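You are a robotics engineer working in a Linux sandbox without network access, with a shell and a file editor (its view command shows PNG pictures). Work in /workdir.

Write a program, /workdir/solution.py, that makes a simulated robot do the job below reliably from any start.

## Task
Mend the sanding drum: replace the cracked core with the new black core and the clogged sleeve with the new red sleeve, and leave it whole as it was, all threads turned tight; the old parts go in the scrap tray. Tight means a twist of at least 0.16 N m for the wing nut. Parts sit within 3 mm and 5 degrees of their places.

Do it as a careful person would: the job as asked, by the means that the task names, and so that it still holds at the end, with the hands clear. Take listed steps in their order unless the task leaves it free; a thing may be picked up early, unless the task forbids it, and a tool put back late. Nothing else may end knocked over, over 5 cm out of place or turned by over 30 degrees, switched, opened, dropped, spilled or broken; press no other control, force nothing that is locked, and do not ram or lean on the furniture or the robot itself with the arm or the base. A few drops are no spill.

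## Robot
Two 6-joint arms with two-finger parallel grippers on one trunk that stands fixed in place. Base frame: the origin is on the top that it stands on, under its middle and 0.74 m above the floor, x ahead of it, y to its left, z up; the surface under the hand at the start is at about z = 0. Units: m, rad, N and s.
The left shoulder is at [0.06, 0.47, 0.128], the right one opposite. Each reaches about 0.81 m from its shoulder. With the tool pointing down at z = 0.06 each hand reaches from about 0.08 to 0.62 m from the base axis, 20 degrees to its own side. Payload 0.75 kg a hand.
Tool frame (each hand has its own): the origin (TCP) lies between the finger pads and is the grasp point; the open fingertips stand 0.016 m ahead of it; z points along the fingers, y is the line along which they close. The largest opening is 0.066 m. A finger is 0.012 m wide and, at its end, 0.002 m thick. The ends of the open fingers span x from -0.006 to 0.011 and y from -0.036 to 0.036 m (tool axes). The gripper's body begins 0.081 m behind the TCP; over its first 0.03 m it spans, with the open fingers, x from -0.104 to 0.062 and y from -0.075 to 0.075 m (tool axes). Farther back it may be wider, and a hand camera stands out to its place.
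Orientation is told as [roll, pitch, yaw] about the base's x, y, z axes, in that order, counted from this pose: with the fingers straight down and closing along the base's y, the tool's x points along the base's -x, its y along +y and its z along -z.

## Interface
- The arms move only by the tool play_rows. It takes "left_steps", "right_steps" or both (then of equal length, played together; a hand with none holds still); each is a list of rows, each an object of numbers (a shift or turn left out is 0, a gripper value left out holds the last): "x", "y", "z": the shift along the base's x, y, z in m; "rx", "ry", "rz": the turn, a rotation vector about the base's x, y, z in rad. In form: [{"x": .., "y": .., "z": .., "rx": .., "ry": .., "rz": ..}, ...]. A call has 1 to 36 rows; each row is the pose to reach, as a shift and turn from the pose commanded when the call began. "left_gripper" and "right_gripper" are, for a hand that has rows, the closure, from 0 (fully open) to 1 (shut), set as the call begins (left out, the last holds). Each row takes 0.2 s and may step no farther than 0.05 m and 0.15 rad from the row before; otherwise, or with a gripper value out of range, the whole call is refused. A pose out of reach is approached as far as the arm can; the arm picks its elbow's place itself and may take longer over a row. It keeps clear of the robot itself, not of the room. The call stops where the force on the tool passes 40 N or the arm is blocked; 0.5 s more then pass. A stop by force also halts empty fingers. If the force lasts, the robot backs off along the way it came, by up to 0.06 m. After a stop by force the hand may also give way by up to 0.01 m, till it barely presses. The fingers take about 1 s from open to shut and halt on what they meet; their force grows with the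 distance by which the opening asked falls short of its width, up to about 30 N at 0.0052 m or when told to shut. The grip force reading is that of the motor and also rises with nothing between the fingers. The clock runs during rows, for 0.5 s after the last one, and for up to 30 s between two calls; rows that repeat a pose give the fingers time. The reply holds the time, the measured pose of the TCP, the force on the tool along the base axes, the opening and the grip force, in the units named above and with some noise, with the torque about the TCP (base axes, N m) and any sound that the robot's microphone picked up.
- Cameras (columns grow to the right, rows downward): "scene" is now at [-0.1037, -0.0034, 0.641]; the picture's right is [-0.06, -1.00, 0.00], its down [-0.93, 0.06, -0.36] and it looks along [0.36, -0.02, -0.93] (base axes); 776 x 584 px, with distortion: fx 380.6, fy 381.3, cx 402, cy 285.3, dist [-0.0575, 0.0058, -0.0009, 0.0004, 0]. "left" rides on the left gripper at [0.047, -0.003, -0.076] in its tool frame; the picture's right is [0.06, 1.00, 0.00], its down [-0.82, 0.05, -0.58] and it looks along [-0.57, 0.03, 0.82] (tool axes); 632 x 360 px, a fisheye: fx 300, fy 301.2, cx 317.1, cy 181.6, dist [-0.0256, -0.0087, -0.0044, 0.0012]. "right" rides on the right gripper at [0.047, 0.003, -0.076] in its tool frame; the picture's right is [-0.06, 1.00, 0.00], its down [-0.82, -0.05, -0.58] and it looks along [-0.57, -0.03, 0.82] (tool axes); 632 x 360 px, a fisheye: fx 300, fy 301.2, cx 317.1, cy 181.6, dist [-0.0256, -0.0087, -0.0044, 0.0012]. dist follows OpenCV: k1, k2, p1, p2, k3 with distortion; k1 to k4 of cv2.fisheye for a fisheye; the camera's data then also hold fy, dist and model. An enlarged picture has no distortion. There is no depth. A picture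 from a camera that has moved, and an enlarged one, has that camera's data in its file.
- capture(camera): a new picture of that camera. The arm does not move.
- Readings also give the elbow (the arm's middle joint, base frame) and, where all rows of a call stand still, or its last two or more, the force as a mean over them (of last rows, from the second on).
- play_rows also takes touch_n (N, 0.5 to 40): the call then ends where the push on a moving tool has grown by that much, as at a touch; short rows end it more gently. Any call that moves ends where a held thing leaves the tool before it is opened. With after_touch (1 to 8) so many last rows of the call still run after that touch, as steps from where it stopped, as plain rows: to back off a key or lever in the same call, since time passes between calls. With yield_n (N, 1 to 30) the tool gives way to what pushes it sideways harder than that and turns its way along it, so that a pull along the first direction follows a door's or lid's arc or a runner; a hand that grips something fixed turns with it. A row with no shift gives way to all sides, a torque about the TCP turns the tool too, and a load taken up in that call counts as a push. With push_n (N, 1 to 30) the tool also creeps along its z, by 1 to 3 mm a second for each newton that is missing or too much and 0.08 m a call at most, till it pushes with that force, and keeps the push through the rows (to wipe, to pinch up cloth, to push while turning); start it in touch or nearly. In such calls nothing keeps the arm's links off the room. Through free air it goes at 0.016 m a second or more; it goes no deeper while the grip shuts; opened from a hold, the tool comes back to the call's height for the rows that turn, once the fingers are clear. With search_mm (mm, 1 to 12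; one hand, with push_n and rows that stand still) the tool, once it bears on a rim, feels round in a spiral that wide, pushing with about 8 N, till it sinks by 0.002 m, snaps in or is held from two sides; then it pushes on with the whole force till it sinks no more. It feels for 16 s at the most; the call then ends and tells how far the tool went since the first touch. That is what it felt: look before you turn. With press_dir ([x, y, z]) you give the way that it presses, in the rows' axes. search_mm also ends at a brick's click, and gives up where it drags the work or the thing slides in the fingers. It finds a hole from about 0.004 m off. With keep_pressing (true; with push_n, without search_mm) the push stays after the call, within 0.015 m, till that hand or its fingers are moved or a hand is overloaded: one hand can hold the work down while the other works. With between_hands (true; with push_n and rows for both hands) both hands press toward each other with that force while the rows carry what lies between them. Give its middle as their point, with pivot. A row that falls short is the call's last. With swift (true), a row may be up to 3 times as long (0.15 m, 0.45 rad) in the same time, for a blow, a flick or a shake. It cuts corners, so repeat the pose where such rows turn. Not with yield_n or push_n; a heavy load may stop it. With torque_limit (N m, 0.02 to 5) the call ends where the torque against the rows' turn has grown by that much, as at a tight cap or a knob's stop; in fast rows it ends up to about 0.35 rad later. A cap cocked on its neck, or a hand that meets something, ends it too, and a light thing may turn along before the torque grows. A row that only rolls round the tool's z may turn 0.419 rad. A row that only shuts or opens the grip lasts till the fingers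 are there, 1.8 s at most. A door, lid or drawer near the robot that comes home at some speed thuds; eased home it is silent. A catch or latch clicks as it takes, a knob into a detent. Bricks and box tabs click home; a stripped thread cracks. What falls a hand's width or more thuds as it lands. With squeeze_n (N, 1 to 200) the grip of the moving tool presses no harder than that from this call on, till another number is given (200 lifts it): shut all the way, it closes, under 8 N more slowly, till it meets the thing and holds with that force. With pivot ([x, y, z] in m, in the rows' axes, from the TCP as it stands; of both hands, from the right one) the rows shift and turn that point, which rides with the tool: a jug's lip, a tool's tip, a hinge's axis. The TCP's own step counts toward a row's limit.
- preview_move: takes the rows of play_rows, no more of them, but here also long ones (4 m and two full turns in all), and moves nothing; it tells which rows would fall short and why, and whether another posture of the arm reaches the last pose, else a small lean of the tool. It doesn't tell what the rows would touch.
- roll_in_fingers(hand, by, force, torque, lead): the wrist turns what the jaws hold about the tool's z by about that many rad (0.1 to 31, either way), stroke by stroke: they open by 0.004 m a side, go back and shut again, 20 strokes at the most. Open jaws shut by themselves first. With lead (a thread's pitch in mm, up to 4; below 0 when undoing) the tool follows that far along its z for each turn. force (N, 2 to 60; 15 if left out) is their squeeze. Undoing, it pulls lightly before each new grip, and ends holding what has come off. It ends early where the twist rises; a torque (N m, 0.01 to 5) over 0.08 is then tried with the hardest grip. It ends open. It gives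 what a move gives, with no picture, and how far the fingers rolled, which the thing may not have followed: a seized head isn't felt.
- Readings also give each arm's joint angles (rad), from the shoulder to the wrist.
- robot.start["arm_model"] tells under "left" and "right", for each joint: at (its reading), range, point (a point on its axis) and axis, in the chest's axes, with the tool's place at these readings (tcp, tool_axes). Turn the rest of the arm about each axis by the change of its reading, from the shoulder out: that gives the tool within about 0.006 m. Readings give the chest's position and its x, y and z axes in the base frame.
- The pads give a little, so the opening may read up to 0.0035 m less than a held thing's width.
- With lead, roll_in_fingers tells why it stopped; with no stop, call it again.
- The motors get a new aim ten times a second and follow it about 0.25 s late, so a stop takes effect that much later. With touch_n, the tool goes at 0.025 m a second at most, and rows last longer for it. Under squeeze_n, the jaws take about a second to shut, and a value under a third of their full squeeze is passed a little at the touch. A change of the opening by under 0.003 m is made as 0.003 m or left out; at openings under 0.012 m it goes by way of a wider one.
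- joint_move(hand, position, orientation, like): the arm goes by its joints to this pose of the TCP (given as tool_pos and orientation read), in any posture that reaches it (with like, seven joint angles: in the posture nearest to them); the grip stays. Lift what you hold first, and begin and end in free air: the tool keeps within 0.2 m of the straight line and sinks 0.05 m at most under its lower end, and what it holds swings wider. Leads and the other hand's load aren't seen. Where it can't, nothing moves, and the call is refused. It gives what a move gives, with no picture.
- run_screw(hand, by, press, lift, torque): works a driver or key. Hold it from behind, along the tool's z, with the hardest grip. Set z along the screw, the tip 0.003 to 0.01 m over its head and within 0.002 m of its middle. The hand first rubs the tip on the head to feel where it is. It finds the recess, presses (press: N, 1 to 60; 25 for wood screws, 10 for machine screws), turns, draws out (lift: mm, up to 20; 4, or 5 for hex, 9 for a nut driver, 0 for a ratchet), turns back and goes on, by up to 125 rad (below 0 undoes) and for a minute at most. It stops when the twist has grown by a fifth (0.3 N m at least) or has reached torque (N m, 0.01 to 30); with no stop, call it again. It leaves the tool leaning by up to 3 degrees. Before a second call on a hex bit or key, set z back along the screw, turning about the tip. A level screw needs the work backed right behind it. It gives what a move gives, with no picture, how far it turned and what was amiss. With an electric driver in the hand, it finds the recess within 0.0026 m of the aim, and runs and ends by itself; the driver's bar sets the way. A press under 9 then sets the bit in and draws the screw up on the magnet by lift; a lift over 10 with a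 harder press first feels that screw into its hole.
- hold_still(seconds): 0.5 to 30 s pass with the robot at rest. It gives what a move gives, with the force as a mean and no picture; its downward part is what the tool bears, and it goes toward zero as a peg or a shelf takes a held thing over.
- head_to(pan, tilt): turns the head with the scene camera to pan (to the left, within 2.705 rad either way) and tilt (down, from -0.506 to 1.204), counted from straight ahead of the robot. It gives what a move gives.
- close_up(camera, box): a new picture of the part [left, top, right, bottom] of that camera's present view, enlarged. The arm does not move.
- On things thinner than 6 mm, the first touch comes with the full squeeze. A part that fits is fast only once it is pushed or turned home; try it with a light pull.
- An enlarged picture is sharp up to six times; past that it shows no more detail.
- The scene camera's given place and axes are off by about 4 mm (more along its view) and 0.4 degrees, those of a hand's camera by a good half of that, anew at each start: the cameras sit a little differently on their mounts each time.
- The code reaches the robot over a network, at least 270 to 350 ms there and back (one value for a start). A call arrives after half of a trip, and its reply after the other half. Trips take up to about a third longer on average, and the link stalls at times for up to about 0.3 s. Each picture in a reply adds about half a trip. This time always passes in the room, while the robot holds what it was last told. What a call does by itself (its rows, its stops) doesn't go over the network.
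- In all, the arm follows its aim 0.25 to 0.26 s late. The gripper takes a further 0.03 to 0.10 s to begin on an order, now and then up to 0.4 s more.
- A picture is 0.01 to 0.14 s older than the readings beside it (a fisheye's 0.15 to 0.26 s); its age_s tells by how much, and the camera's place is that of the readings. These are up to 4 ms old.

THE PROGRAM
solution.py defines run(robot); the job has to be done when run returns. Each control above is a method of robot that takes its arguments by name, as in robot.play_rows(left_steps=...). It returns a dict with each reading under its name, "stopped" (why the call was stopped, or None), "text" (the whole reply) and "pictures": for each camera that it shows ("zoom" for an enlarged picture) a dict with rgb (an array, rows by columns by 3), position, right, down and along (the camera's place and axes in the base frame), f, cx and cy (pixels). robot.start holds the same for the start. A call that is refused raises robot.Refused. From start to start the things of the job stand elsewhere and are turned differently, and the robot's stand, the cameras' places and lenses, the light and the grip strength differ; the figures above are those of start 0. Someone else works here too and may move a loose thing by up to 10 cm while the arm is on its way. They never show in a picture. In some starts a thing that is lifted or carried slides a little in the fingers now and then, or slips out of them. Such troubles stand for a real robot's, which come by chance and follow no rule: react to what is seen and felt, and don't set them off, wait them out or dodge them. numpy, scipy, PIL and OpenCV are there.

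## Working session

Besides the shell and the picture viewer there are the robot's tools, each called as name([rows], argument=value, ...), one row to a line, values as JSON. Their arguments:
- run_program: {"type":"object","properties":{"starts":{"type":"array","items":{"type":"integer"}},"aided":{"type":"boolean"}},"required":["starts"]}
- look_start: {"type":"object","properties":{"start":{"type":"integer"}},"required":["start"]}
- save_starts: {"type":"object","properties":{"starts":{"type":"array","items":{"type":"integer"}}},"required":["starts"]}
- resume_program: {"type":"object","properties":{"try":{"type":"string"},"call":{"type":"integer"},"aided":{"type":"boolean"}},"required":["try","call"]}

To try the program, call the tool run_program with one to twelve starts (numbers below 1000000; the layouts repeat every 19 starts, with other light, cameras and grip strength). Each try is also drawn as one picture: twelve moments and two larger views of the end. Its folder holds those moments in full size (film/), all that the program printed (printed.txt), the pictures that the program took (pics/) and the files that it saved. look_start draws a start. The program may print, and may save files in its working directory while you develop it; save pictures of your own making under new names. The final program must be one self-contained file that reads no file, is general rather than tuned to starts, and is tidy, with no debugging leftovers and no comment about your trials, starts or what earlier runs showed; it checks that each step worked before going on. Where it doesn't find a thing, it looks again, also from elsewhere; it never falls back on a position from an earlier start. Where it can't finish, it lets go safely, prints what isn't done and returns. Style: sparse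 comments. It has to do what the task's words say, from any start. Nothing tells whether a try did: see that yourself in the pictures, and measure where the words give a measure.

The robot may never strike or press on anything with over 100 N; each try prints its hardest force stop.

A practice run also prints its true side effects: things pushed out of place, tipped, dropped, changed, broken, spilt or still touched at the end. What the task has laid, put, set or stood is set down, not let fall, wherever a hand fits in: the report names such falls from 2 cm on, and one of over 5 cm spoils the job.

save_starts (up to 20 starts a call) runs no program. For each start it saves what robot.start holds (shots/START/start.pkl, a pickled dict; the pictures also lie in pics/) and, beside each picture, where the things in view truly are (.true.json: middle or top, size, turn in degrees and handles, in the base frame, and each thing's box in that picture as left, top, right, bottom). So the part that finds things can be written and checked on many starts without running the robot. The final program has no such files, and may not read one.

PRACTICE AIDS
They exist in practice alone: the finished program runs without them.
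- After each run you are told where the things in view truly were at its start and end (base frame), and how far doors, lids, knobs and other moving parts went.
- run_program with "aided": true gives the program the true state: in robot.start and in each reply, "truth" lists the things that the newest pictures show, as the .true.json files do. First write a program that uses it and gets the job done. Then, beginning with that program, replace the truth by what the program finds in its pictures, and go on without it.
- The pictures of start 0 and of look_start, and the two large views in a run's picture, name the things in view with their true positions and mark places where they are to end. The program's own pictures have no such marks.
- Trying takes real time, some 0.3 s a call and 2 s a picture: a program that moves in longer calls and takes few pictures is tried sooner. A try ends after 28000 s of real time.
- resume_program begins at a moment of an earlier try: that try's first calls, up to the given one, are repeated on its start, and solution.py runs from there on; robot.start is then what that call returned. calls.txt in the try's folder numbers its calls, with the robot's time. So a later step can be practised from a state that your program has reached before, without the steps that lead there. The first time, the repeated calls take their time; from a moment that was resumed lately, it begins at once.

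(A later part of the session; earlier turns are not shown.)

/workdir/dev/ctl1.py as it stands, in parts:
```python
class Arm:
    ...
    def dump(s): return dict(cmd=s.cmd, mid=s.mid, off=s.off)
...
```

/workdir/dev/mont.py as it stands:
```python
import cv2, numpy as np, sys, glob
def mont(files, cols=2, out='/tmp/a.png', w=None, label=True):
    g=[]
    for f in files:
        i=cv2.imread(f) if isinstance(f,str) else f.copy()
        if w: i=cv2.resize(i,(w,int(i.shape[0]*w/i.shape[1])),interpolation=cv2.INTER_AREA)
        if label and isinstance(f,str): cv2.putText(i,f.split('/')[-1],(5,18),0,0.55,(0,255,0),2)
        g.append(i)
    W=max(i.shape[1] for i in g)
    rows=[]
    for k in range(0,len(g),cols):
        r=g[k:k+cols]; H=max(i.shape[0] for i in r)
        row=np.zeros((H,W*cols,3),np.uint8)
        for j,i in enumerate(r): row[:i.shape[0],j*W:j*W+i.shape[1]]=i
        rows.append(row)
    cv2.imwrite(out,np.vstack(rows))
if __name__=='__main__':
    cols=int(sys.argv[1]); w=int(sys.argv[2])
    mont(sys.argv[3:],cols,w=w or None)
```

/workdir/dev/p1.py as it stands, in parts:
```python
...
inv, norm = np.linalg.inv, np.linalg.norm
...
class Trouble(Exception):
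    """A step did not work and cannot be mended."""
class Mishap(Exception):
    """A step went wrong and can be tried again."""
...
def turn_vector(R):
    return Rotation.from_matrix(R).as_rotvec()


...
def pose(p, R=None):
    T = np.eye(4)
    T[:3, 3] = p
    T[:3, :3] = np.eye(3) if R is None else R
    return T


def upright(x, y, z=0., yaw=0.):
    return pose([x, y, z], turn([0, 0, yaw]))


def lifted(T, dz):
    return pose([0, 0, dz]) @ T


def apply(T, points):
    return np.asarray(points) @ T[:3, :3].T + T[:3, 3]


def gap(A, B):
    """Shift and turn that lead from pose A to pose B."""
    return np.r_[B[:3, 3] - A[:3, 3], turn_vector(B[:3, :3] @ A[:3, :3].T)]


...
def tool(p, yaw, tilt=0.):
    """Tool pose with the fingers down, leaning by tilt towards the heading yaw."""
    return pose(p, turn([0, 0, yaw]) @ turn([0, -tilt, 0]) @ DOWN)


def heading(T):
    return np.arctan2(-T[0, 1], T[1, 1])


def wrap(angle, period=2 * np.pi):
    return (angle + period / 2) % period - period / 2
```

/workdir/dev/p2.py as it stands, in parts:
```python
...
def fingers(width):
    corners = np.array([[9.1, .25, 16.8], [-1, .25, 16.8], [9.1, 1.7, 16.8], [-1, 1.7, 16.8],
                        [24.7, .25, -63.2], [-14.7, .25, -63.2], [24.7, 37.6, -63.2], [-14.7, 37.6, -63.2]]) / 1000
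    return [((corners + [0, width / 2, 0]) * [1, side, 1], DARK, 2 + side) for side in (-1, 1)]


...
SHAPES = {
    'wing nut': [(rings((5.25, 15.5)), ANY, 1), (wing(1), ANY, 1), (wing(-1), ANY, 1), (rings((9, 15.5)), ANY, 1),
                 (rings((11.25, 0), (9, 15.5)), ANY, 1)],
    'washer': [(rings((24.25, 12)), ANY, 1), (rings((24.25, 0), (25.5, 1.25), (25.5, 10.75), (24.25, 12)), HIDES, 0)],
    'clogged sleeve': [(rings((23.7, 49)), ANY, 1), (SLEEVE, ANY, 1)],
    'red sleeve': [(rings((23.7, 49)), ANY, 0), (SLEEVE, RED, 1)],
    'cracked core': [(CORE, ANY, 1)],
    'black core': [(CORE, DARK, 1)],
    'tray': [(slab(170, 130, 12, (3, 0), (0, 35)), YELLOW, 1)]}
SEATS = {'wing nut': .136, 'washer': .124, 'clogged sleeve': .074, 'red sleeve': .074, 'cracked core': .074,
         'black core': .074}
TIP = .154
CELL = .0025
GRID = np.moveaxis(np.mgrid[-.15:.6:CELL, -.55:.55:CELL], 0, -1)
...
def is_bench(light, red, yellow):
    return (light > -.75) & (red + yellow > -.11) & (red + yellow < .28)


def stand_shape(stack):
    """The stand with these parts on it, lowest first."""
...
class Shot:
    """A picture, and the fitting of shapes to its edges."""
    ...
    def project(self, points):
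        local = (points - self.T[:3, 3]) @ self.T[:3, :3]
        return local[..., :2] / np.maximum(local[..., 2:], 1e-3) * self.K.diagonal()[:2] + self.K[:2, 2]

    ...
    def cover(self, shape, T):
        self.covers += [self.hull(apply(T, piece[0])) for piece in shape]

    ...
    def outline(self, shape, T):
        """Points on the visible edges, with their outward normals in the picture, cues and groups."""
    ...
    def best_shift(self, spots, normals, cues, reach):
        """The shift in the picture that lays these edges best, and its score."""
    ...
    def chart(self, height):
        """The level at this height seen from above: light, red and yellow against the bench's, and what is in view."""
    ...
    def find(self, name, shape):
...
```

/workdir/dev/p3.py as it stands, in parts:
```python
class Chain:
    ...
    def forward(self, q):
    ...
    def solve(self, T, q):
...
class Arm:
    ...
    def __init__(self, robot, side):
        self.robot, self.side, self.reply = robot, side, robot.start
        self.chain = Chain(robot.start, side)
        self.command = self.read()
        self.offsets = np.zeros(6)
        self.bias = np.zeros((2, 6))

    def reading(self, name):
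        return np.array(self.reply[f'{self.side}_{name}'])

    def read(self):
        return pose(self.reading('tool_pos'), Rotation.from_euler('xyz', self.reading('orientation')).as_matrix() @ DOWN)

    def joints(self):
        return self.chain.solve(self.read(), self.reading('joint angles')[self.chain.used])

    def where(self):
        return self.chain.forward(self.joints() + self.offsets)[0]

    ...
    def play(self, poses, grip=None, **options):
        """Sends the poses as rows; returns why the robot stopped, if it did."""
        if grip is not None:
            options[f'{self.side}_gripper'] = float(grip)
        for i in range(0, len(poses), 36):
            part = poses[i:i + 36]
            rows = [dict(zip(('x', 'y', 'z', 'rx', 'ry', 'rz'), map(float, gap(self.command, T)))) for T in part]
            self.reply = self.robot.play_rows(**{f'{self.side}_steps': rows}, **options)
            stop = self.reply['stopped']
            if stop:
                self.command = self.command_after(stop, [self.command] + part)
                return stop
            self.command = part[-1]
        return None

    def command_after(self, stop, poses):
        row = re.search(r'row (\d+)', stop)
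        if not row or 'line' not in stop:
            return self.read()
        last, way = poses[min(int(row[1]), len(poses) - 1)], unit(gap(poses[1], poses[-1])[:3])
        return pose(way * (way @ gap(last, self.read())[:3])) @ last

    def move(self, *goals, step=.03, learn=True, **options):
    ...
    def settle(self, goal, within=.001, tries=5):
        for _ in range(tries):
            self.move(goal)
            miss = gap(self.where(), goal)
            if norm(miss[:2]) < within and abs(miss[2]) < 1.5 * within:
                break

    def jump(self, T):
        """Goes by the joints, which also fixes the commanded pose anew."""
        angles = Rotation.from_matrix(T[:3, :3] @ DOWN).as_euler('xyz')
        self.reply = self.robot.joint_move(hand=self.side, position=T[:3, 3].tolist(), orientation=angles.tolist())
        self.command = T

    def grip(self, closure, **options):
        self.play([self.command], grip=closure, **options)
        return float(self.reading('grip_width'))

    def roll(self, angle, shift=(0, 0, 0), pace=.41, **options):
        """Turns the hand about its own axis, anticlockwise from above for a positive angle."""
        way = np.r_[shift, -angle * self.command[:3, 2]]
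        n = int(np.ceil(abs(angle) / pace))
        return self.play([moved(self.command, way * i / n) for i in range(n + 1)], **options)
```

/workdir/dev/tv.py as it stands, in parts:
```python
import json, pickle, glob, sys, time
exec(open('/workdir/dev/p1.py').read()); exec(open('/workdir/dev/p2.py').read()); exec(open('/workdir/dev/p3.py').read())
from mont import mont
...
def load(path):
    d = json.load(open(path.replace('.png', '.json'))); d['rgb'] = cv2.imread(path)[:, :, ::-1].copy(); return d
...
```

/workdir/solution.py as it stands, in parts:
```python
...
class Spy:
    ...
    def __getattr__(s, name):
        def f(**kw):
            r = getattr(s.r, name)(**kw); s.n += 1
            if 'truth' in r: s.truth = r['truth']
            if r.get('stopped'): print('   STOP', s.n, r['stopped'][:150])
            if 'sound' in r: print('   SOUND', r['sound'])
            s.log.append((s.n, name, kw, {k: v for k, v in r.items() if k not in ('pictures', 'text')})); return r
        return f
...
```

```bash
cd /workdir/dev; python3 - <<'EOF'
s=open('p3.py').read()
s=s.replace('''        self.reply = self.robot.joint_move(hand=self.side, position=T[:3, 3].tolist(), orientation=angles.tolist())
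        self.command = T
''','''        self.reply = self.robot.joint_move(hand=self.side, position=T[:3, 3].tolist(), orientation=angles.tolist(),
                                           like=self.reading('joint angles').tolist())
        self.command, self.adrift = T, False
        self.bias *= 0
''')
s=s.replace("self.command = self.read()\n        self.offsets","self.command, self.adrift = self.read(), True\n        self.offsets")
s=s.replace("self.command = self.command_after(stop, [self.command] + part)","self.command, self.adrift = self.command_after(stop, [self.command] + part), True")
open('p3.py','w').write(s)
s=open('p1.py').read()
s=s.replace('''def wrap(''','''def lean(T):
    return np.arctan2(T[2, 0], T[2, 2] * -1) * -1


def wrap(''')
s=s.replace("np.arctan2(T[2, 0], T[2, 2] * -1) * -1","np.arctan2(-T[2, 0], -T[2, 2])")
open('p1.py','w').write(s)
EOF
cat > p4.py <<'EOF'
HAND_VIEW = [187, 0, 447, 260]
EYE, SIGHT = np.array([.047, 0, -.076]), np.array([-.34, 0, .94])
PAD = np.array([.002, 0, .009])
TRAVEL = .215
TILTS = (0, .2, .35, .5, .62, .75)
NUT_FREE = .145
# Opening on the part, height of the pads' middle over its foot, squeeze.
GRIPS = {'wing nut': (.0467, .0175, 20), 'washer': (.0504, .0105, 15), 'clogged sleeve': (.0508, .024, 8),
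         'red sleeve': (.0498, .023, 10), 'cracked core': (.045, .024, 15), 'black core': (.0435, .023, 15)}
# Boxes round the open hand in its own axes: lowest and highest corner.
HULL = np.array([[[-6, -47, -10], [14, 47, 16]], [[-11, -60, -40], [20, 60, -10]], [[-18, -75, -81], [28, 75, -40]],
                 [[28, -25, -90], [65, 25, -62]], [[-104, -75, -300], [62, 75, -81]]]) / 1000


def viewing(point, yaw, tilt, distance):
    return tool(point, yaw, tilt) @ pose(-EYE - distance * SIGHT)


def gripping(name, T, yaw, tilt):
    return tool(T[:3, 3] + [0, 0, GRIPS[name][1]], yaw, tilt) @ pose(-PAD)


def aloft(T):
    return lifted(T, max(0, TRAVEL - T[2, 3]))


def cloud(shape, T):
    points = np.vstack([np.linspace(p, np.roll(p, 1, 0), 20).reshape(-1, 3) for p, _, _ in shape])
    return np.unique((apply(T, points) / .005).round(), axis=0) * .005


def clearance(T, points):
    out = abs(apply(inv(T), points)[:, None] - HULL.mean(1)) - np.diff(HULL, axis=1)[:, 0] / 2
    return (norm(out.clip(0), axis=2) + out.max(2).clip(max=0)).min()


class Hand(Arm):
    """An arm with its camera, and what it holds."""

    def __init__(self, robot, side):
        super().__init__(robot, side)
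        self.mount, self.views = np.eye(4), []
        self.stand = self.load = self.held = None
        self.resting = False

    def azimuth(self, point):
        return np.arctan2(*(point - self.chain.points[0])[1::-1])

    def twist(self, T):
        return wrap(heading(T) - self.azimuth(T[:3, 3]))

    def reaches(self, T):
        chain = self.chain
        waist = chain.zero[0] + chain.axes[0, 2] * wrap(self.azimuth(T[:3, 3]) - self.azimuth(chain.tip[:3, 3]))
        q = chain.solve(T, [waist, 0, 1.4, 0, 1.5, 0])
        inside = (q > chain.limits[:, 0] + .15).all() and (q < chain.limits[:, 1] - .15).all()
        return inside and q[2] > .8 and norm(gap(chain.forward(q)[0], T)) < .001

    def go(self, *goals, **options):
        self.resting = False
        stop = self.move(*goals, **options)
        if self.load and not self.holds():
            self.load = None
            raise Mishap('the part has left the fingers')
        if stop:
            raise Mishap(f'the {self.side} arm was stopped')

    def holds(self):
        return abs(self.reading('grip_width') - GRIPS[self.load][0]) < .005

    def rise(self):
        if self.where()[2, 3] < TRAVEL - .01:
            self.go(aloft(self.where()), step=.015)
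        if self.adrift:
            self.jump(lifted(self.read(), .012))

    def travel(self, goal):
        if norm(gap(self.where(), goal)[:2]) < .04 and abs(self.twist(goal) - self.twist(self.where())) < .5:
            return self.go(goal, step=.015)
        self.rise()
        ends = self.where(), aloft(goal)
        middle = (ends[0][:3, 3] + ends[1][:3, 3]) / 2
        twist, tilt = np.mean([(self.twist(T), lean(T)) for T in ends], 0)
        self.go(tool(middle, self.azimuth(middle) + twist, tilt), ends[1], goal)

    def rest(self):
        if not self.resting:
            self.travel(tool([.3, self.chain.points[0, 1], .32], 0))
            self.resting = True

    def shot(self):
        picture = self.robot.close_up(camera=self.side, box=HAND_VIEW)['pictures']['zoom']
        return Shot(picture, self.where() @ self.mount @ inv(self.read()))

    def look(self):
        shot = self.shot()
        shot.cover(fingers(self.reading('grip_width')), self.where())
        return shot

    def sight_fingers(self):
        """Finds where the camera truly sits on the hand."""
        T, share = self.shot().fit(fingers(self.reading('grip_width')), self.where(), [.003] * 3 + [.002] * 3, 40)
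        if share > .6:
            self.mount = inv(T) @ self.where() @ self.mount
        return share > .6

    def learn(self, stand, anchor):
        """Fits the joints' offsets to all views of the stand."""
        self.views.append((self.joints(), inv(self.where()) @ stand @ pose([0, 0, .1])))

        def errors(x):
            misses = [gap(upright(*x[6:8], .1, x[8]), self.chain.forward(q + x[:6])[0] @ seen) for q, seen in self.views]
            return np.r_[np.ravel(misses / np.repeat([.001, .005], 3)), x[:6] / [.02, .02, .02, .04, .04, .06],
                         (x[6:8] - anchor[:2, 3]) / .006]

        start = np.r_[self.offsets, stand[:2, 3], heading(stand)]
        self.offsets = least_squares(errors, start, x_scale=.01, loss='soft_l1', f_scale=2).x[:6]
        self.keep_stand(self.where() @ self.views[-1][1] @ pose([0, 0, -.1]))

    def keep_stand(self, T):
        self.stand = upright(*(apply(T, [0, 0, .14]) - [0, 0, .14]), heading(T))

    def release(self):
        self.load = None
        self.grip(0, squeeze_n=200)


EOF
cat > p5.py <<'EOF'
class Job:
    def __init__(self, robot):
        self.robot = robot
        self.hands = [Hand(robot, 'left'), Hand(robot, 'right')]
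        self.stack = ['cracked core', 'clogged sleeve', 'washer', 'wing nut']
        self.nut = upright(0, 0, SEATS['wing nut'])
        self.places = {}
        self.clutter = np.zeros((0, 3))
        self.scene_error = np.eye(4)

    def shape(self, name):
        return stand_shape(self.stack) if name == 'stand' else SHAPES[name]

    def scene(self):
        return Shot(self.robot.capture(camera='scene')['pictures']['scene'], self.scene_error)

    def clear_view(self, but=None):
        for hand in self.hands:
            if hand is not but:
                hand.rest()

    def survey(self):
        self.clear_view()
        self.robot.head_to(pan=0., tilt=1.1)
        shot = self.scene()
        for name in ('stand', 'tray', 'red sleeve', 'black core'):
            T = shot.find(name, self.shape(name))
            if T is None:
                raise Trouble(f'the {name} was not found')
            self.places[name] = T
            shot.cover(self.shape(name), T)
        *tints, seen = shot.chart(0.)
        strange = cv2.morphologyEx((seen & ~is_bench(*tints)).astype(np.uint8), cv2.MORPH_OPEN, np.ones((5, 5)))
        strange = cv2.morphologyEx(strange, cv2.MORPH_CLOSE, np.ones((9, 9)))
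        heights = np.minimum(1.6 * CELL * strange.cumsum(0) + .02, .3)
        rim = (strange > cv2.erode(strange, np.ones((3, 3)))) | (strange > 0) & (np.indices(strange.shape) % 6 == 0).all(0)
        self.clutter = np.c_[GRID[rim], heights[rim]]

    def obstacles(self, near, *skip):
        points = np.vstack([self.clutter] + [cloud(self.shape(n), T) for n, T in self.places.items() if n not in skip])
        return np.vstack([points[norm(points[:, :2] - near[:2], axis=1) < .3], [0, 0, -1]])

    def best_yaw(self, hand, spot, tilt, poses, skip, along=None):
        """The roomiest heading in which the hand reaches all poses; along leaves it only two."""
        azimuth, points = hand.azimuth(spot), self.obstacles(spot, *skip)
        twists = np.arange(-2.25, 2.3, .25) if along is None else wrap(along - azimuth + np.array([0, np.pi]))
        options = []
        for twist in twists[abs(twists) < (1.3 if tilt else 2.7)]:
            room = min(clearance(T, points) for T in poses(azimuth + twist))
            if room > .003:
                options.append((.004 * abs(twist) - min(room, .025), azimuth + twist))
        return next((yaw for _, yaw in sorted(options) if all(map(hand.reaches, poses(yaw)))), None)

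    def stand_view(self, hand, yaw, tilt, distance=.22):
        stand = self.places['stand'] if hand.stand is None else hand.stand
        return viewing(stand[:3, 3] + [0, 0, .07], yaw, tilt, distance)

    def yaw_at_stand(self, hand, name, tilt, along=None):
        def poses(yaw):
            grip = gripping(name, lifted(self.places['stand'], SEATS[name]), yaw, tilt)
            return [grip, self.aside(aloft(grip), tilt), self.stand_view(hand, yaw, tilt)]
        return self.best_yaw(hand, self.places['stand'][:3, 3], tilt, poses, ['stand', name], along)

    def yaw_at(self, hand, name, T, tilt, along=None):
        def poses(yaw):
            grip = gripping(name, T, yaw, tilt)
            return [grip, aloft(grip), self.part_view(name, T, yaw, tilt, .18)]
        return self.best_yaw(hand, T[:3, 3], tilt, poses, [name], along)

    @staticmethod
    def aside(T, tilt):
        """The pose from which the camera sees the spindle past a held part."""
        return upright(*(.01 if tilt else .028) * np.array([np.cos(heading(T)), np.sin(heading(T))])) @ T

    @staticmethod
    def part_view(name, T, yaw, tilt, distance):
        return viewing(T[:3, 3] + [0, 0, GRIPS[name][1]], yaw, tilt, distance)

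    def see_stand(self, hand, yaw, tilt, distance=.22):
        """Looks at the stand; returns the pose of the topmost part on it, in the stand's axes, if it is there."""
        self.clear_view(but=hand)
        hand.travel(self.stand_view(hand, yaw, tilt, distance))
        shot, first = hand.look(), hand.stand is None
        guess, spread, reach = (self.places['stand'], (.02, .06), 150) if first else (hand.stand, (.005, .02), 50)
        stand, share = shot.fit(stand_shape(self.stack), guess, np.repeat(spread, 3), reach)
        if share < .45:
            raise Mishap('the stand was not recognised')
        if 'wing nut' in self.stack:
            self.nut = inv(stand) @ self.see_nut(shot, stand @ self.nut)
        hand.learn(stand, self.places['stand'])

    @staticmethod
    def see_nut(shot, T):
        shape, guesses = SHAPES['wing nut'], []
        for yaw in np.arange(0, np.pi, np.pi / 24):
            guess = T @ upright(0, 0, 0, yaw)
            points, normals, cues, _ = shot.outline(shape, guess)
            guesses.append((shot.best_shift(shot.project(points), normals, cues, 0)[1], yaw))
        fits = [shot.fit(shape, T @ upright(0, 0, 0, yaw), [.0005, .0005, .005, .01, .01, .1]) for _, yaw in sorted(guesses)[-3:]]
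        return max(fits, key=lambda f: f[1])[0]

    def calibrate(self):
        spot = self.places['stand'][:3, 3]
        for hand in self.hands:
            hand.release()
            if not hand.sight_fingers():
                raise Trouble('the fingertips were not recognised')
            for twist, distance in (0, .27), (-1.2, .22), (1.2, .22), (0, .22):
                views = [(hand.azimuth(spot) + twist * (.4 if tilt else 1), tilt, distance) for tilt in TILTS]
                view = next((v for v in views if hand.reaches(aloft(self.stand_view(hand, *v)))), None)
                if view:
                    self.see_stand(hand, *view)
        error = upright(*np.mean([hand.stand[:2, 3] for hand in self.hands], 0) - spot[:2])
        self.scene_error = error @ self.scene_error
        self.places = {name: error @ T for name, T in self.places.items()}
        self.clutter = apply(error, self.clutter)

    def nearest_first(self, spot):
        return sorted(self.hands, key=lambda hand: norm(spot - hand.chain.points[0]))

    def meet_nut(self, sense):
        """Brings the open fingers round the wings, with room to turn half a turn in this sense."""
        spot = self.places['stand'][:3, 3]
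        hand = self.nearest_first(spot)[0]
        yaw = self.yaw_at_stand(hand, 'wing nut', 0)
        if yaw is None:
            raise Trouble('the wing nut is out of reach')
        self.see_stand(hand, yaw, 0)
        nut = hand.stand @ self.nut
        start = hand.azimuth(spot) - sense * 1.2
        grip = gripping('wing nut', upright(*hand.stand[:2, 3], nut[2, 3]), start + wrap(heading(nut) - start, np.pi), 0)
        grip[:2, 3] = hand.stand[:2, 3]
        hand.travel(lifted(grip, .035))
        hand.go(grip, step=.01, touch_n=15)
        hand.settle(grip)
        return hand

    def stroke(self, hand, sense, **options):
        """Half a turn of the nut; returns whether it ran against resistance."""
        stop = hand.roll(sense * np.pi, [0, 0, sense * .00075], grip=1, squeeze_n=20, **options)
        if abs(hand.reading('grip_width') - GRIPS['wing nut'][0]) > .005:
            raise Mishap('the fingers lost the wings')
        if not stop:
            hand.roll(-sense * np.pi, grip=.08)
        return bool(stop)

    def loosen(self, strokes):
        hand = self.meet_nut(1)
        for _ in range(strokes):
            if self.stroke(hand, 1):
                raise Mishap('the wing nut does not turn')
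        hand.release()
        self.nut[2, 3] = NUT_FREE

    def tighten(self):
        hand = self.meet_nut(-1)
        if not any(self.stroke(hand, -1, pace=.25, torque_limit=.15) for _ in range(20)):
            raise Mishap('the wing nut did not come to bear')
        for _ in range(20):
            hand.roll(-.05)
            if abs(hand.reading('torque')[2]) > .33:
                break
        else:
            raise Mishap('the wing nut is not tight')
        hand.release()
        self.nut[2, 3] = SEATS['wing nut']

    def parking_spots(self, name):
        stand = self.places['stand'][:3, 3]
        spots = GRID[::8, ::8].reshape(-1, 2)
        spots = spots[(norm(spots - stand[:2], axis=1) < .24) & (spots[:, 0] > .08)]
        room = cKDTree(self.obstacles(stand, name)[:, :2]).query(spots)[0]
        shoulder = self.nearest_first(stand)[0].chain.points[0, :2]
        merit = np.minimum(room, .085) - .1 * norm(spots - stand[:2], axis=1) - .1 * norm(spots - shoulder, axis=1).clip(.4)
        return [upright(*spots[i]) for i in np.argsort(-merit) if room[i] > .045 and not self.in_tray(spots[i], -.03)][:12]

    def in_tray(self, spot, margin):
        return (abs(apply(inv(self.places['tray']), [*spot, 0])[:2]) < np.array([.08, .06]) - margin).all()

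    def tray_spots(self, name):
        spots = [self.places['tray'] @ pose([x, 0, .004]) for x in (-.036, .036)]
        others = [T[:2, 3] for n, T in self.places.items() if n in GRIPS and n != name]
        return [T for T in spots if all(norm(T[:2, 3] - p) > .058 for p in others)]

    def plan_drop(self, hand, name, target, tilt):
        """Where the part is to go and how it is to be turned, if this hand can take it there."""
        if target == 'stand':
            options = [(self.places['stand'], self.yaw_at_stand(hand, name, tilt))]
        else:
            spots = self.tray_spots(name) if target == 'tray' else self.parking_spots(name)
            options = ((T, self.yaw_at(hand, name, T, tilt)) for T in spots)
        return next((upright(*T[:3, 3], yaw) for T, yaw in options if yaw is not None), None)

    def plan(self, name, target):
        T = self.places['stand'] @ self.nut if name in self.stack else self.places[name]
        along = heading(T) if name == 'wing nut' else None
        for tilt in TILTS:
            for hand in self.nearest_first(T[:3, 3]):
                yaw = self.yaw_at_stand(hand, name, tilt, along) if name in self.stack else self.yaw_at(hand, name, T, tilt, along)
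                if yaw is not None and self.plan_drop(hand, name, target, tilt) is not None:
                    return hand, yaw, tilt
        raise Trouble(f'no hand can take the {name} to the {target}')

    def see_part(self, hand, name, yaw, tilt):
        """Looks at a loose part until two looks agree on where it is."""
        self.clear_view(but=hand)
        for distance in .18, .145, .145, .145:
            before = self.places[name]
            hand.travel(self.part_view(name, before, yaw, tilt, distance))
            T, share = hand.look().fit(SHAPES[name], before, [.015, .015, .004, .01, .01, .15], 100)
            if share < .5:
                raise Mishap(f'the {name} is not where it was')
            self.places[name] = upright(*T[:3, 3], heading(T))
            if distance < .15 and norm(gap(before, T)[:2]) < .004:
                return self.places[name]
        raise Mishap(f'the {name} does not keep still')

    def pick(self, hand, name, yaw, tilt):
        mounted = name in self.stack
        if mounted:
            self.see_stand(hand, yaw, tilt)
            T = hand.stand @ (self.nut if name == 'wing nut' else pose([0, 0, SEATS[name]]))
        else:
            T = self.see_part(hand, name, yaw, tilt)
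        if name == 'wing nut':
            yaw += wrap(heading(T) - yaw, np.pi)
        grip = gripping(name, T, yaw, tilt)
        hand.travel(lifted(grip, .045))
        hand.go(grip, step=.01, touch_n=15)
        hand.settle(grip)
        hand.grip(1, squeeze_n=GRIPS[name][2])
        hand.load, hand.held = name, inv(hand.where()) @ upright(*T[:3, 3], yaw)
        if not hand.holds():
            raise Mishap(f'the fingers missed the {name}')
        hand.go(aloft(grip), step=.008)
        if mounted:
            self.stack.remove(name)
        else:
            del self.places[name]

    def set_down(self, hand, target, tilt):
        name = hand.load
        for _ in range(4):
            place = self.plan_drop(hand, name, target, tilt)
            if place is None:
                raise Mishap(f'there is no room for the {name}')
            goal = place @ inv(hand.held)
            hand.travel(lifted(goal, .06))
            if target != 'tray':
                break
            before, tray = self.places['tray'], self.scene().find('tray', SHAPES['tray'])
            if tray is None:
                raise Mishap('the tray is not where it was')
            self.places['tray'] = tray
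            if norm(gap(before, tray)[:2]) < .006:
                break
        hand.go(lifted(goal, .014), step=.01, touch_n=15)
        hand.move(lifted(goal, -.008), step=.003, touch_n=5, learn=False)
        if gap(goal, hand.where())[2] > .012:
            raise Mishap(f'the {name} did not come down')
        self.places[name] = place
        hand.release()
        hand.rise()

    def see_held(self, hand, shot):
        shape = SHAPES[hand.load]
        T, share = shot.fit(shape, hand.where() @ hand.held, [.004, .002, .006, .01, .15, .05], 60)
        if share < .4:
            raise Mishap(f'the {hand.load} was not recognised in the fingers')
        hand.held = inv(hand.where()) @ T
        shot.cover(shape, T)

    def thread_on(self, hand, tilt):
        name = hand.load
        yaw = heading(self.plan_drop(hand, name, 'stand', tilt))
        entry = SEATS['washer'] if name == 'red sleeve' else TIP
        seat = NUT_FREE if name == 'wing nut' else SEATS[name]

        def at(height):
            return upright(*hand.stand[:2, 3], hand.stand[2, 3] + height, yaw) @ inv(hand.held)

        def height():
            return (hand.where() @ hand.held)[2, 3] - hand.stand[2, 3]

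        for _ in range(4):
            hand.travel(self.aside(at(TIP + .024), tilt))
            shot = hand.look()
            self.see_held(hand, shot)
            stand, share = shot.fit(stand_shape(self.stack), hand.stand, np.repeat([.002, .003], 3))
            hand.keep_stand(stand)
            hand.go(at(TIP + .016), at(entry + .014), step=.008)
            hand.settle(at(entry + .006), .0007)
            hand.go(at(max(entry - .011, seat - .004)), step=.003, learn=False)
            if height() < entry - .005:
                if seat < entry - .01:
                    hand.go(at(seat - .003), step=.005, learn=False, touch_n=15)
                if height() < seat + .004:
                    hand.release()
                    self.stack.append(name)
                    self.nut = upright(0, 0, NUT_FREE, yaw - heading(hand.stand))
                    return hand.rise()
            hand.go(at(TIP + .024), step=.008)
        raise Mishap(f'the {name} does not go on')

    def carry(self, name, target):
        hand, yaw, tilt = self.plan(name, target)
        self.pick(hand, name, yaw, tilt)
        if target == 'stand':
            self.thread_on(hand, tilt)
        else:
            self.set_down(hand, target, tilt)

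    def mend(self):
        self.survey()
        self.calibrate()
        self.loosen(14)
        for name, target in (('wing nut', 'bench'), ('washer', 'bench'), ('clogged sleeve', 'tray'), ('cracked core', 'tray'),
                             ('black core', 'stand'), ('red sleeve', 'stand'), ('washer', 'stand'), ('wing nut', 'stand')):
            self.carry(name, target)
        self.tighten()
        self.clear_view()


EOF
cat > dv.py <<'EOF'
import pickle, time, os, traceback, sys
np.set_printoptions(precision=4, suppress=True, linewidth=220)
ALIAS = {'washer': 'clamp washer', 'stand': 'guide wheel', 'tray': 'scrap tray'}
class Spy:
    def __init__(s, robot, n=0): s.r = robot; s.start = robot.start; s.Refused = robot.Refused; s.n = n; s.log = []; s.truth = robot.start.get('truth'); s.fits = []; s.out = open('trace.txt', 'w'); s.t = 0; s.pic = None
    def say(s, *a): print(s.n, '%.0fs' % s.t, *a, file=s.out, flush=True)
    def __getattr__(s, name):
        def f(**kw):
            r = getattr(s.r, name)(**kw); s.n += 1; s.t = r.get('time', s.t)
            if 'truth' in r: s.truth = r['truth']
            if r.get('pictures'): s.pic = s.n
            if r.get('stopped'): s.say('   STOP', r['stopped'][:130])
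            if r.get('sound'): s.say('   SOUND', r['sound'])
            s.log.append((s.n, name, kw, {k: v for k, v in r.items() if k not in ('pictures', 'text')})); return r
        return f
    def thing(s, name):
        for o in s.truth or []:
            if o['name'] == ALIAS.get(name, name) and 'centre' in o: return o
    def tr(s, *names): return ' | '.join('%s %s y%s t%s' % (n, (np.array(o['centre']) * 1000).round().astype(int), o['yaw'], o['tilt']) for n in names for o in [s.thing(n)] if o)
def fmt(T): return '%s r%s' % ((T[:3, 3] * 1000).round(1), np.degrees(turn_vector(T[:3, :3])).round(1))
def instrument(b, job):
    fit = Shot.fit
    def spy_fit(shot, shape, guess, spread, reach=0):
        T, q = fit(shot, shape, guess, spread, reach); who = sys._getframe(1).f_code.co_name
        b.fits.append(dict(pic=b.pic, who=who, cam=shot.T, covers=list(shot.covers), shape=shape, guess=guess, spread=spread, reach=reach, T=T, q=q, truth=b.truth))
        if who not in ('find', '<listcomp>', '<genexpr>'): b.say('    fit', who, 'q%.2f' % q, fmt(T), 'd', (gap(guess, T)[:3] * 1000).round(1))
        return T, q
    Shot.fit = spy_fit
    def wrap_method(cls, name, after=None):
        f = getattr(cls, name)
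        def g(self, *a, **k):
            if cls is Job and name in ('carry', 'loosen', 'tighten', 'mend_step'):
                pickle.dump((b.n, [{k: v for k, v in o.__dict__.items() if k not in ('robot', 'reply', 'hands')} for o in [self] + self.hands]), open('cp%d.pkl' % b.n, 'wb'))
                b.say('STEP', name, *a)
            r = f(self, *a, **k)
            if after: b.say(' ', name, after(self, a, r))
            return r
        setattr(cls, name, g)
    state = lambda h: '%s %s F%s w%.4f %s' % (h.side[0], fmt(h.where() @ h.held) if h.load else (h.where()[:3, 3] * 1000).round(1), h.reading('force'), h.reading('grip_width'), b.tr(h.load) if h.load else '')
    for n in ('carry', 'loosen', 'tighten'): wrap_method(Job, n, lambda j, a, r: b.tr(a[0] if a and isinstance(a[0], str) else 'wing nut'))
    wrap_method(Job, 'plan', lambda j, a, r: '%s yaw %.2f tilt %.2f' % (r[0].side, r[1], r[2]))
    wrap_method(Job, 'pick', lambda j, a, r: state(a[0]))
    wrap_method(Job, 'see_stand', lambda j, a, r: '%s %s off %s nut z%.1f yaw %.0f  %s' % (a[0].side[0], fmt(a[0].stand), (a[0].offsets * 1000).round(), j.nut[2, 3] * 1000, np.degrees(wrap(heading(a[0].stand @ j.nut) - np.pi / 2, np.pi)), b.tr('wing nut') if 'wing nut' in j.stack else ''))
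    wrap_method(Job, 'see_part', lambda j, a, r: b.tr(a[1]))
    wrap_method(Job, 'see_held', lambda j, a, r: fmt(inv(gripping(a[0].load, np.eye(4), 0, 0) ) ) [:0] + state(a[0]))
    wrap_method(Hand, 'sight_fingers', lambda h, a, r: fmt(h.mount))
    wrap_method(Arm, 'settle', lambda h, a, r: 'miss %s ' % (gap(a[0], h.where())[:3] * 1000).round(1) + state(h))
    rel = Hand.release
    def release(h):
        if h.load: b.say('  release', state(h))
        rel(h)
    Hand.release = release
def dev(robot, todo, resume=None):
    n = 0
    if resume: n, states = pickle.load(open('/workdir/runs/' + resume + '.pkl', 'rb'))
    b = Spy(robot, n); job = Job(b); instrument(b, job)
    if resume:
        for o, d in zip([job] + job.hands, states): o.__dict__.update(d)
    try: todo(job, b)
    except Exception as e: b.say('FAIL', traceback.format_exc()[-900:]); print('FAIL', b.n, repr(e))
    pickle.dump(b.log, open('log.pkl', 'wb')); pickle.dump(b.fits, open('fits.pkl', 'wb'))
EOF
cat > e12.py <<'EOF'
def run(robot):
    def todo(job, b):
        job.survey(); job.calibrate()
        pickle.dump([(h.views, h.mount, h.offsets, h.chain.__dict__) for h in job.hands], open('views.pkl', 'wb'))
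    dev(robot, todo)
EOF
cat > mk.sh <<'EOF'
cd /workdir/dev; cat p1.py p2.py p3.py p4.py p5.py dv.py $1 > ../solution.py; python3 -c "import ast;ast.parse(open('/workdir/solution.py').read())"
EOF
sed -i "s#exec(open('/workdir/dev/p3.py').read())#exec(open('/workdir/dev/p3.py').read()); exec(open('/workdir/dev/p4.py').read()); exec(open('/workdir/dev/p5.py').read())#" tv.py
cat > t7.py <<'EOF'
from tv import *
class Fake:
    def __init__(s,st): s.start=st
    def capture(s,camera): return s.start
    def head_to(s,**k): pass
print(lean(tool([0,0,0],1.,.3)), heading(upright(0,0,0,.7)), heading(tool([0,0,0],.7,.3)))
for s in range(19):
    st=pickle.load(open(f'/workdir/shots/{s}/start.pkl','rb')); j=Job(Fake(st)); t0=time.time()
    for h in j.hands: h.resting=True
    j.survey(); line=''
    j.nut=upright(0,0,.136,heading(j.places['stand']))
    for name,target in (('wing nut', 'bench'), ('washer', 'bench'), ('clogged sleeve', 'tray'), ('cracked core', 'tray'),('black core', 'stand'), ('red sleeve', 'stand'), ('washer', 'stand'), ('wing nut', 'stand')):
        try: h,yaw,tilt=j.plan(name,target)
        except Trouble as e: line+=' | NO '+name; break
        P=j.plan_drop(h,name,target,tilt)
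        line+=' | %s t%.2f %.1f %.1f'%(h.side[0],tilt,wrap(yaw-h.azimuth((j.places['stand'] if name in j.stack else j.places[name])[:3,3])),h.twist(P))+(' %s'%(P[:2,3]*100).round().astype(int) if target=='bench' else '')
        if target=='stand': j.stack.append(name); del j.places[name]
        else: j.stack.remove(name); j.places[name]=P
    print(s,(j.places['stand'][:2,3]*100).round().astype(int),line,'%.0fs'%(time.time()-t0))
EOF
python3 t7.py
```

```text
0.30000000000000004 0.7 0.7
0 [20 -1]  | r t0.00 1.9 -0.8 [  9 -11] | r t0.00 -2.2 -2.2 [ 25 -13] | r t0.00 -2.2 1.5 | r t0.00 -2.2 -0.2 | l t0.00 0.0 -2.0 | l t0.00 0.0 -2.0 | r t0.00 -2.2 -2.2 | r t0.00 -0.8 -2.2 5s
1 [30  9]  | l t0.00 1.0 0.0 [17  9] | l t0.00 0.0 0.0 [33 25] | r t0.62 0.0 -0.5 | NO cracked core 6s
2 [30  9]  | l t0.00 1.0 -0.2 [17  9] | l t0.00 0.0 0.2 [19 21] | r t0.62 0.0 -1.0 | NO cracked core 6s
3 [16 10]  | l t0.00 1.4 0.0 [ 9 25] | l t0.00 0.0 -0.5 [27 13] | r t0.50 0.5 -1.0 | r t0.50 0.5 1.0 | l t0.00 0.0 0.0 | l t0.00 -1.8 0.0 | l t0.00 -0.5 0.0 | l t0.00 0.0 0.0 6s
4 [20  9]  | l t0.00 1.2 -0.5 [19 25] | l t0.00 0.0 0.8 [ 9 21] | r t0.50 0.0 -1.2 | r t0.50 0.0 0.8 | l t0.00 0.2 0.0 | l t0.00 -2.2 0.0 | l t0.00 -0.5 0.0 | l t0.00 -0.5 0.0 6s
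5 [25  4]  | l t0.00 -2.0 0.8 [11  9] | l t0.00 -0.5 -1.2 [31 19] | r t0.35 0.0 -0.8 | r t0.35 0.0 0.0 | l t0.00 -1.0 -0.5 | l t0.00 0.0 -0.5 | l t0.00 -1.2 -0.5 | l t0.00 0.8 -0.5 6s
6 [25 -6]  | r t0.00 -1.1 -2.2 [11 -9] | r t0.00 0.0 1.0 [ 17 -19] | r t0.00 0.0 1.0 | r t0.00 0.0 0.5 | r t0.00 -0.8 0.0 | l t0.35 -1.2 0.0 | r t0.00 1.0 0.0 | r t0.00 -2.2 0.0 5s
7 [26  9]  | l t0.00 1.1 0.2 [13  9] | l t0.00 0.0 -0.5 [13 19] | r t0.50 0.0 -0.2 | NO cracked core 6s
8 [31 -6]  | r t0.00 -1.0 0.2 [17 -9] | r t0.00 1.0 0.2 [ 25 -21] | r t0.00 1.0 0.2 | r t0.00 1.0 0.0 | r t0.20 0.5 0.0 | l t0.50 0.0 0.0 | r t0.00 0.2 1.0 | r t0.00 0.2 1.0 5s
9 [26  4]  | l t0.00 1.1 2.0 [13 11] | l t0.00 0.0 -0.2 [19 19] | r t0.35 0.0 1.0 | r t0.35 0.0 0.2 | r t0.35 0.5 0.0 | l t0.00 0.0 0.0 | l t0.00 0.0 0.0 | l t0.00 2.0 0.0 5s
10 [30  4]  | l t0.20 1.1 -0.5 [17  9] | l t0.00 2.2 0.0 [17 19] | r t0.35 0.0 0.2 | r t0.35 0.0 0.0 | l t0.00 0.0 2.2 | l t0.00 2.2 2.2 | l t0.00 0.0 2.2 | l t0.00 -0.5 2.2 5s
11 [25 -6]  | r t0.00 2.0 0.0 [13 -7] | r t0.20 0.5 0.5 [13  5] | r t0.00 0.5 0.2 | r t0.00 0.5 0.0 | l t0.35 -1.0 0.0 | l t0.35 0.0 0.0 | r t0.20 0.5 0.5 | r t0.00 0.0 0.5 7s
12 [30  4]  | l t0.00 -2.1 0.0 [25 21] | l t0.00 -1.5 0.0 [15  1] | r t0.35 0.0 0.0 | r t0.35 0.0 0.5 | l t0.00 -1.5 -1.5 | l t0.00 -0.2 -1.5 | l t0.00 0.0 -1.5 | l t0.00 0.0 -1.5 6s
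13 [30  0]  | r t0.35 -1.1 0.0 [ 29 -15] | r t0.20 0.0 -0.2 [17 -9] | r t0.20 0.0 1.2 | r t0.20 0.0 1.0 | l t0.20 0.0 0.0 | l t0.20 1.0 0.0 | r t0.20 -0.2 0.0 | r t0.20 0.0 0.0 6s
14 [30  9]  | l t0.00 1.0 0.8 [27 23] | l t0.00 0.0 0.0 [17 21] | r t0.62 0.0 0.5 | NO cracked core 6s
15 [20  9]  | l t0.00 1.2 0.2 [23 25] | l t0.00 0.0 1.2 [31 11] | r t0.50 0.0 -1.0 | NO cracked core 6s
16 [30  9]  | l t0.00 1.0 0.0 [17  9] | l t0.00 0.0 -0.8 [19 19] | r t0.62 0.0 -1.0 | r t0.62 0.0 -1.2 | l t0.00 0.0 0.0 | l t0.00 0.0 0.0 | l t0.00 -0.8 0.0 | l t0.00 0.0 0.0 6s
17 [30  8]  | l t0.00 1.0 0.0 [17  9] | l t0.00 0.0 0.0 [21 27] | r t0.62 0.0 -0.5 | NO cracked core 6s
18 [30  9]  | l t0.00 1.0 -0.2 [17  9] | l t0.00 0.0 -0.8 [11 17] | r t0.62 0.0 -1.2 | NO cracked core 6s
```

```bash
cd /workdir/dev; python3 - <<'EOF'
s=open('p4.py').read()
a=s.index("HULL = np.array"); b=s.index("def viewing")
s=s[:a]+'''HULL = np.array([[[-4 - .15 * d, -35 - .42 * d, 16 - d], [10 + .2 * d, 35 + .42 * d, 26 - d]] for d in range(10, 101, 10)]
                + [[[28, -25, -90], [65, 25, -62]], [[-104, -75, -300], [62, 75, -81]]]) / 1000


'''+s[b:]
s=s.replace("q[2] > .8","q[2] > .65")
open('p4.py','w').write(s)
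s=open('p5.py').read()
s=s.replace("for twist in twists[abs(twists) < (1.3 if tilt else 2.7)]:","for twist in twists[abs(twists) < 2.7]:")
s=s.replace("options.append((.004 * abs(twist) - min(room, .025), azimuth + twist))","options.append(((.002 + .01 * tilt) * abs(twist) - min(room, .02), azimuth + twist))")
s=s.replace('''    def tray_spots(self, name):
        spots = [self.places['tray'] @ pose([x, 0, .004]) for x in (-.036, .036)]
''','''    def tray_spots(self, hand, name):
        spots = [self.places['tray'] @ pose([x, 0, .004]) for x in (-.036, .036)]
        spots.sort(key=lambda T: -norm(T[:3, 3] - hand.chain.points[0]))
''').replace("self.tray_spots(name)","self.tray_spots(hand, name)")
s=s.replace('''            room = min(clearance(T, points) for T in poses(azimuth + twist))
''','''            room = min(clearance(T, points) for T in poses(azimuth + twist))
''')
open('p5.py','w').write(s)
EOF
python3 t7.py; sh mk.sh e12.py
```

```text
0.30000000000000004 0.7 0.7
0 [20 -1]  | r t0.00 1.9 -0.8 [  9 -11] | r t0.00 0.0 -2.2 [ 25 -13] | r t0.00 0.2 0.8 | NO cracked core 6s
1 [30  9]  | l t0.00 1.0 0.0 [17  9] | l t0.00 0.0 0.0 [33 25] | r t0.50 0.0 -0.5 | r t0.50 0.0 1.0 | l t0.50 -2.2 0.0 | l t0.00 0.0 0.0 | l t0.00 0.0 0.0 | l t0.00 0.0 0.0 8s
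2 [30  9]  | l t0.00 1.0 0.0 [17  9] | l t0.00 0.0 0.0 [19 21] | r t0.50 0.0 0.2 | r t0.50 0.0 1.2 | l t0.00 0.5 0.0 | l t0.00 0.0 0.0 | l t0.00 0.0 0.0 | l t0.00 0.0 0.0 8s
3 [16 10]  | l t0.00 1.4 0.0 [ 9 25] | l t0.00 0.0 -0.5 [27 13] | r t0.35 0.2 1.0 | r t0.35 0.2 1.0 | l t0.00 0.0 0.0 | l t0.20 1.2 0.0 | l t0.00 -0.5 0.0 | l t0.00 0.0 0.0 7s
4 [20  9]  | l t0.00 1.2 -0.2 [19 25] | l t0.00 0.0 0.5 [ 9 21] | r t0.35 0.0 0.0 | r t0.35 0.0 1.0 | l t0.00 0.0 0.0 | l t0.00 -2.2 0.0 | l t0.00 -0.2 0.0 | l t0.00 -0.2 0.0 6s
5 [25  4]  | l t0.00 -2.0 0.8 [11  9] | l t0.00 -0.5 -1.0 [31 19] | r t0.20 0.0 0.0 | r t0.20 0.0 0.0 | l t0.00 -1.0 -0.5 | l t0.00 0.0 -0.5 | l t0.00 -1.0 -0.5 | l t0.00 0.8 -0.5 5s
6 [25 -6]  | r t0.00 -1.1 -2.2 [11 -9] | r t0.00 0.0 0.0 [ 17 -19] | r t0.00 0.0 0.8 | r t0.00 0.0 1.0 | r t0.00 -1.0 0.0 | l t0.35 -1.2 0.0 | r t0.00 0.0 0.0 | r t0.00 -2.2 0.0 5s
7 [26  9]  | l t0.00 1.1 0.2 [13  9] | l t0.00 0.0 -0.2 [13 19] | r t0.50 0.0 -0.2 | r t0.50 0.0 -0.8 | l t0.00 -0.2 0.0 | l t0.00 -0.2 0.0 | l t0.00 -0.2 0.0 | l t0.00 0.2 0.0 7s
8 [31 -6]  | r t0.00 -1.0 0.2 [17 -9] | r t0.00 0.0 0.0 [ 25 -21] | r t0.00 0.0 0.5 | r t0.00 0.0 0.8 | r t0.20 0.5 0.0 | l t0.35 0.0 0.0 | r t0.00 0.0 0.0 | r t0.00 0.2 0.0 6s
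9 [26  4]  | l t0.00 1.1 2.0 [13 11] | l t0.00 0.0 0.0 [19 19] | r t0.35 0.0 0.0 | r t0.35 0.0 1.0 | l t0.20 -1.5 0.0 | l t0.00 0.0 0.0 | l t0.00 0.0 0.0 | l t0.00 2.0 0.0 8s
10 [30  4]  | l t0.20 1.1 -0.2 [17  9] | l t0.00 -1.0 0.0 [17 19] | l t0.35 0.0 -0.2 | r t0.35 0.0 0.5 | l t0.00 0.0 -1.0 | l t0.00 2.2 -1.0 | l t0.00 0.0 -1.0 | l t0.00 -0.2 -1.0 7s
11 [25 -6]  | r t0.00 2.0 0.0 [13 -7] | r t0.20 0.2 0.2 [15  7] | r t0.00 0.5 0.2 | r t0.00 0.5 0.2 | l t0.35 -1.0 0.0 | l t0.35 0.0 0.0 | r t0.20 0.2 0.2 | r t0.00 0.0 0.5 9s
12 [30  4]  | l t0.00 1.1 0.0 [25 21] | l t0.00 -1.0 0.0 [15  1] | r t0.35 0.0 0.0 | r t0.35 0.0 0.8 | l t0.00 -0.5 -1.0 | l t0.00 -0.2 -1.0 | l t0.00 0.0 -1.0 | l t0.00 0.0 -1.0 7s
13 [30  0]  | r t0.20 -1.1 0.2 [ 29 -15] | r t0.20 0.0 -0.2 [17 -9] | r t0.20 0.0 1.5 | r t0.20 0.0 -1.5 | l t0.20 0.0 0.0 | l t0.20 -0.2 0.0 | r t0.20 -0.2 0.0 | r t0.20 0.2 0.0 7s
14 [30  9]  | l t0.00 1.0 0.5 [27 23] | l t0.00 0.0 0.0 [17 21] | r t0.50 0.0 -0.2 | r t0.50 0.0 0.5 | l t0.00 0.0 0.0 | l t0.00 0.0 0.0 | l t0.00 0.0 0.0 | l t0.00 0.5 0.0 7s
15 [20  9]  | l t0.00 1.2 0.2 [23 25] | l t0.00 0.0 1.2 [31 11] | r t0.35 0.0 0.0 | r t0.35 0.0 -0.8 | l t0.00 -1.5 0.0 | l t0.00 0.0 0.0 | l t0.00 1.2 0.0 | l t0.00 0.2 0.0 6s
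16 [30  9]  | l t0.00 1.0 0.0 [17  9] | l t0.00 0.0 -0.5 [19 19] | r t0.50 0.0 0.2 | r t0.50 0.0 1.2 | l t0.00 0.0 0.0 | l t0.00 0.0 0.0 | l t0.00 -0.5 0.0 | l t0.00 0.0 0.0 7s
17 [30  8]  | l t0.00 1.0 0.0 [17  9] | l t0.00 0.0 0.0 [21 27] | r t0.50 0.0 0.8 | r t0.50 0.0 1.0 | l t0.00 0.2 0.0 | l t0.00 0.0 0.0 | l t0.00 0.0 0.0 | l t0.00 0.0 0.0 7s
18 [30  9]  | l t0.00 1.0 -0.2 [17  9] | l t0.00 0.0 -0.2 [11 17] | r t0.50 0.0 0.0 | r t0.50 0.0 0.8 | l t0.00 0.0 0.0 | l t0.00 0.0 0.0 | l t0.00 -0.2 0.0 | l t0.00 -0.2 0.0 8s
```

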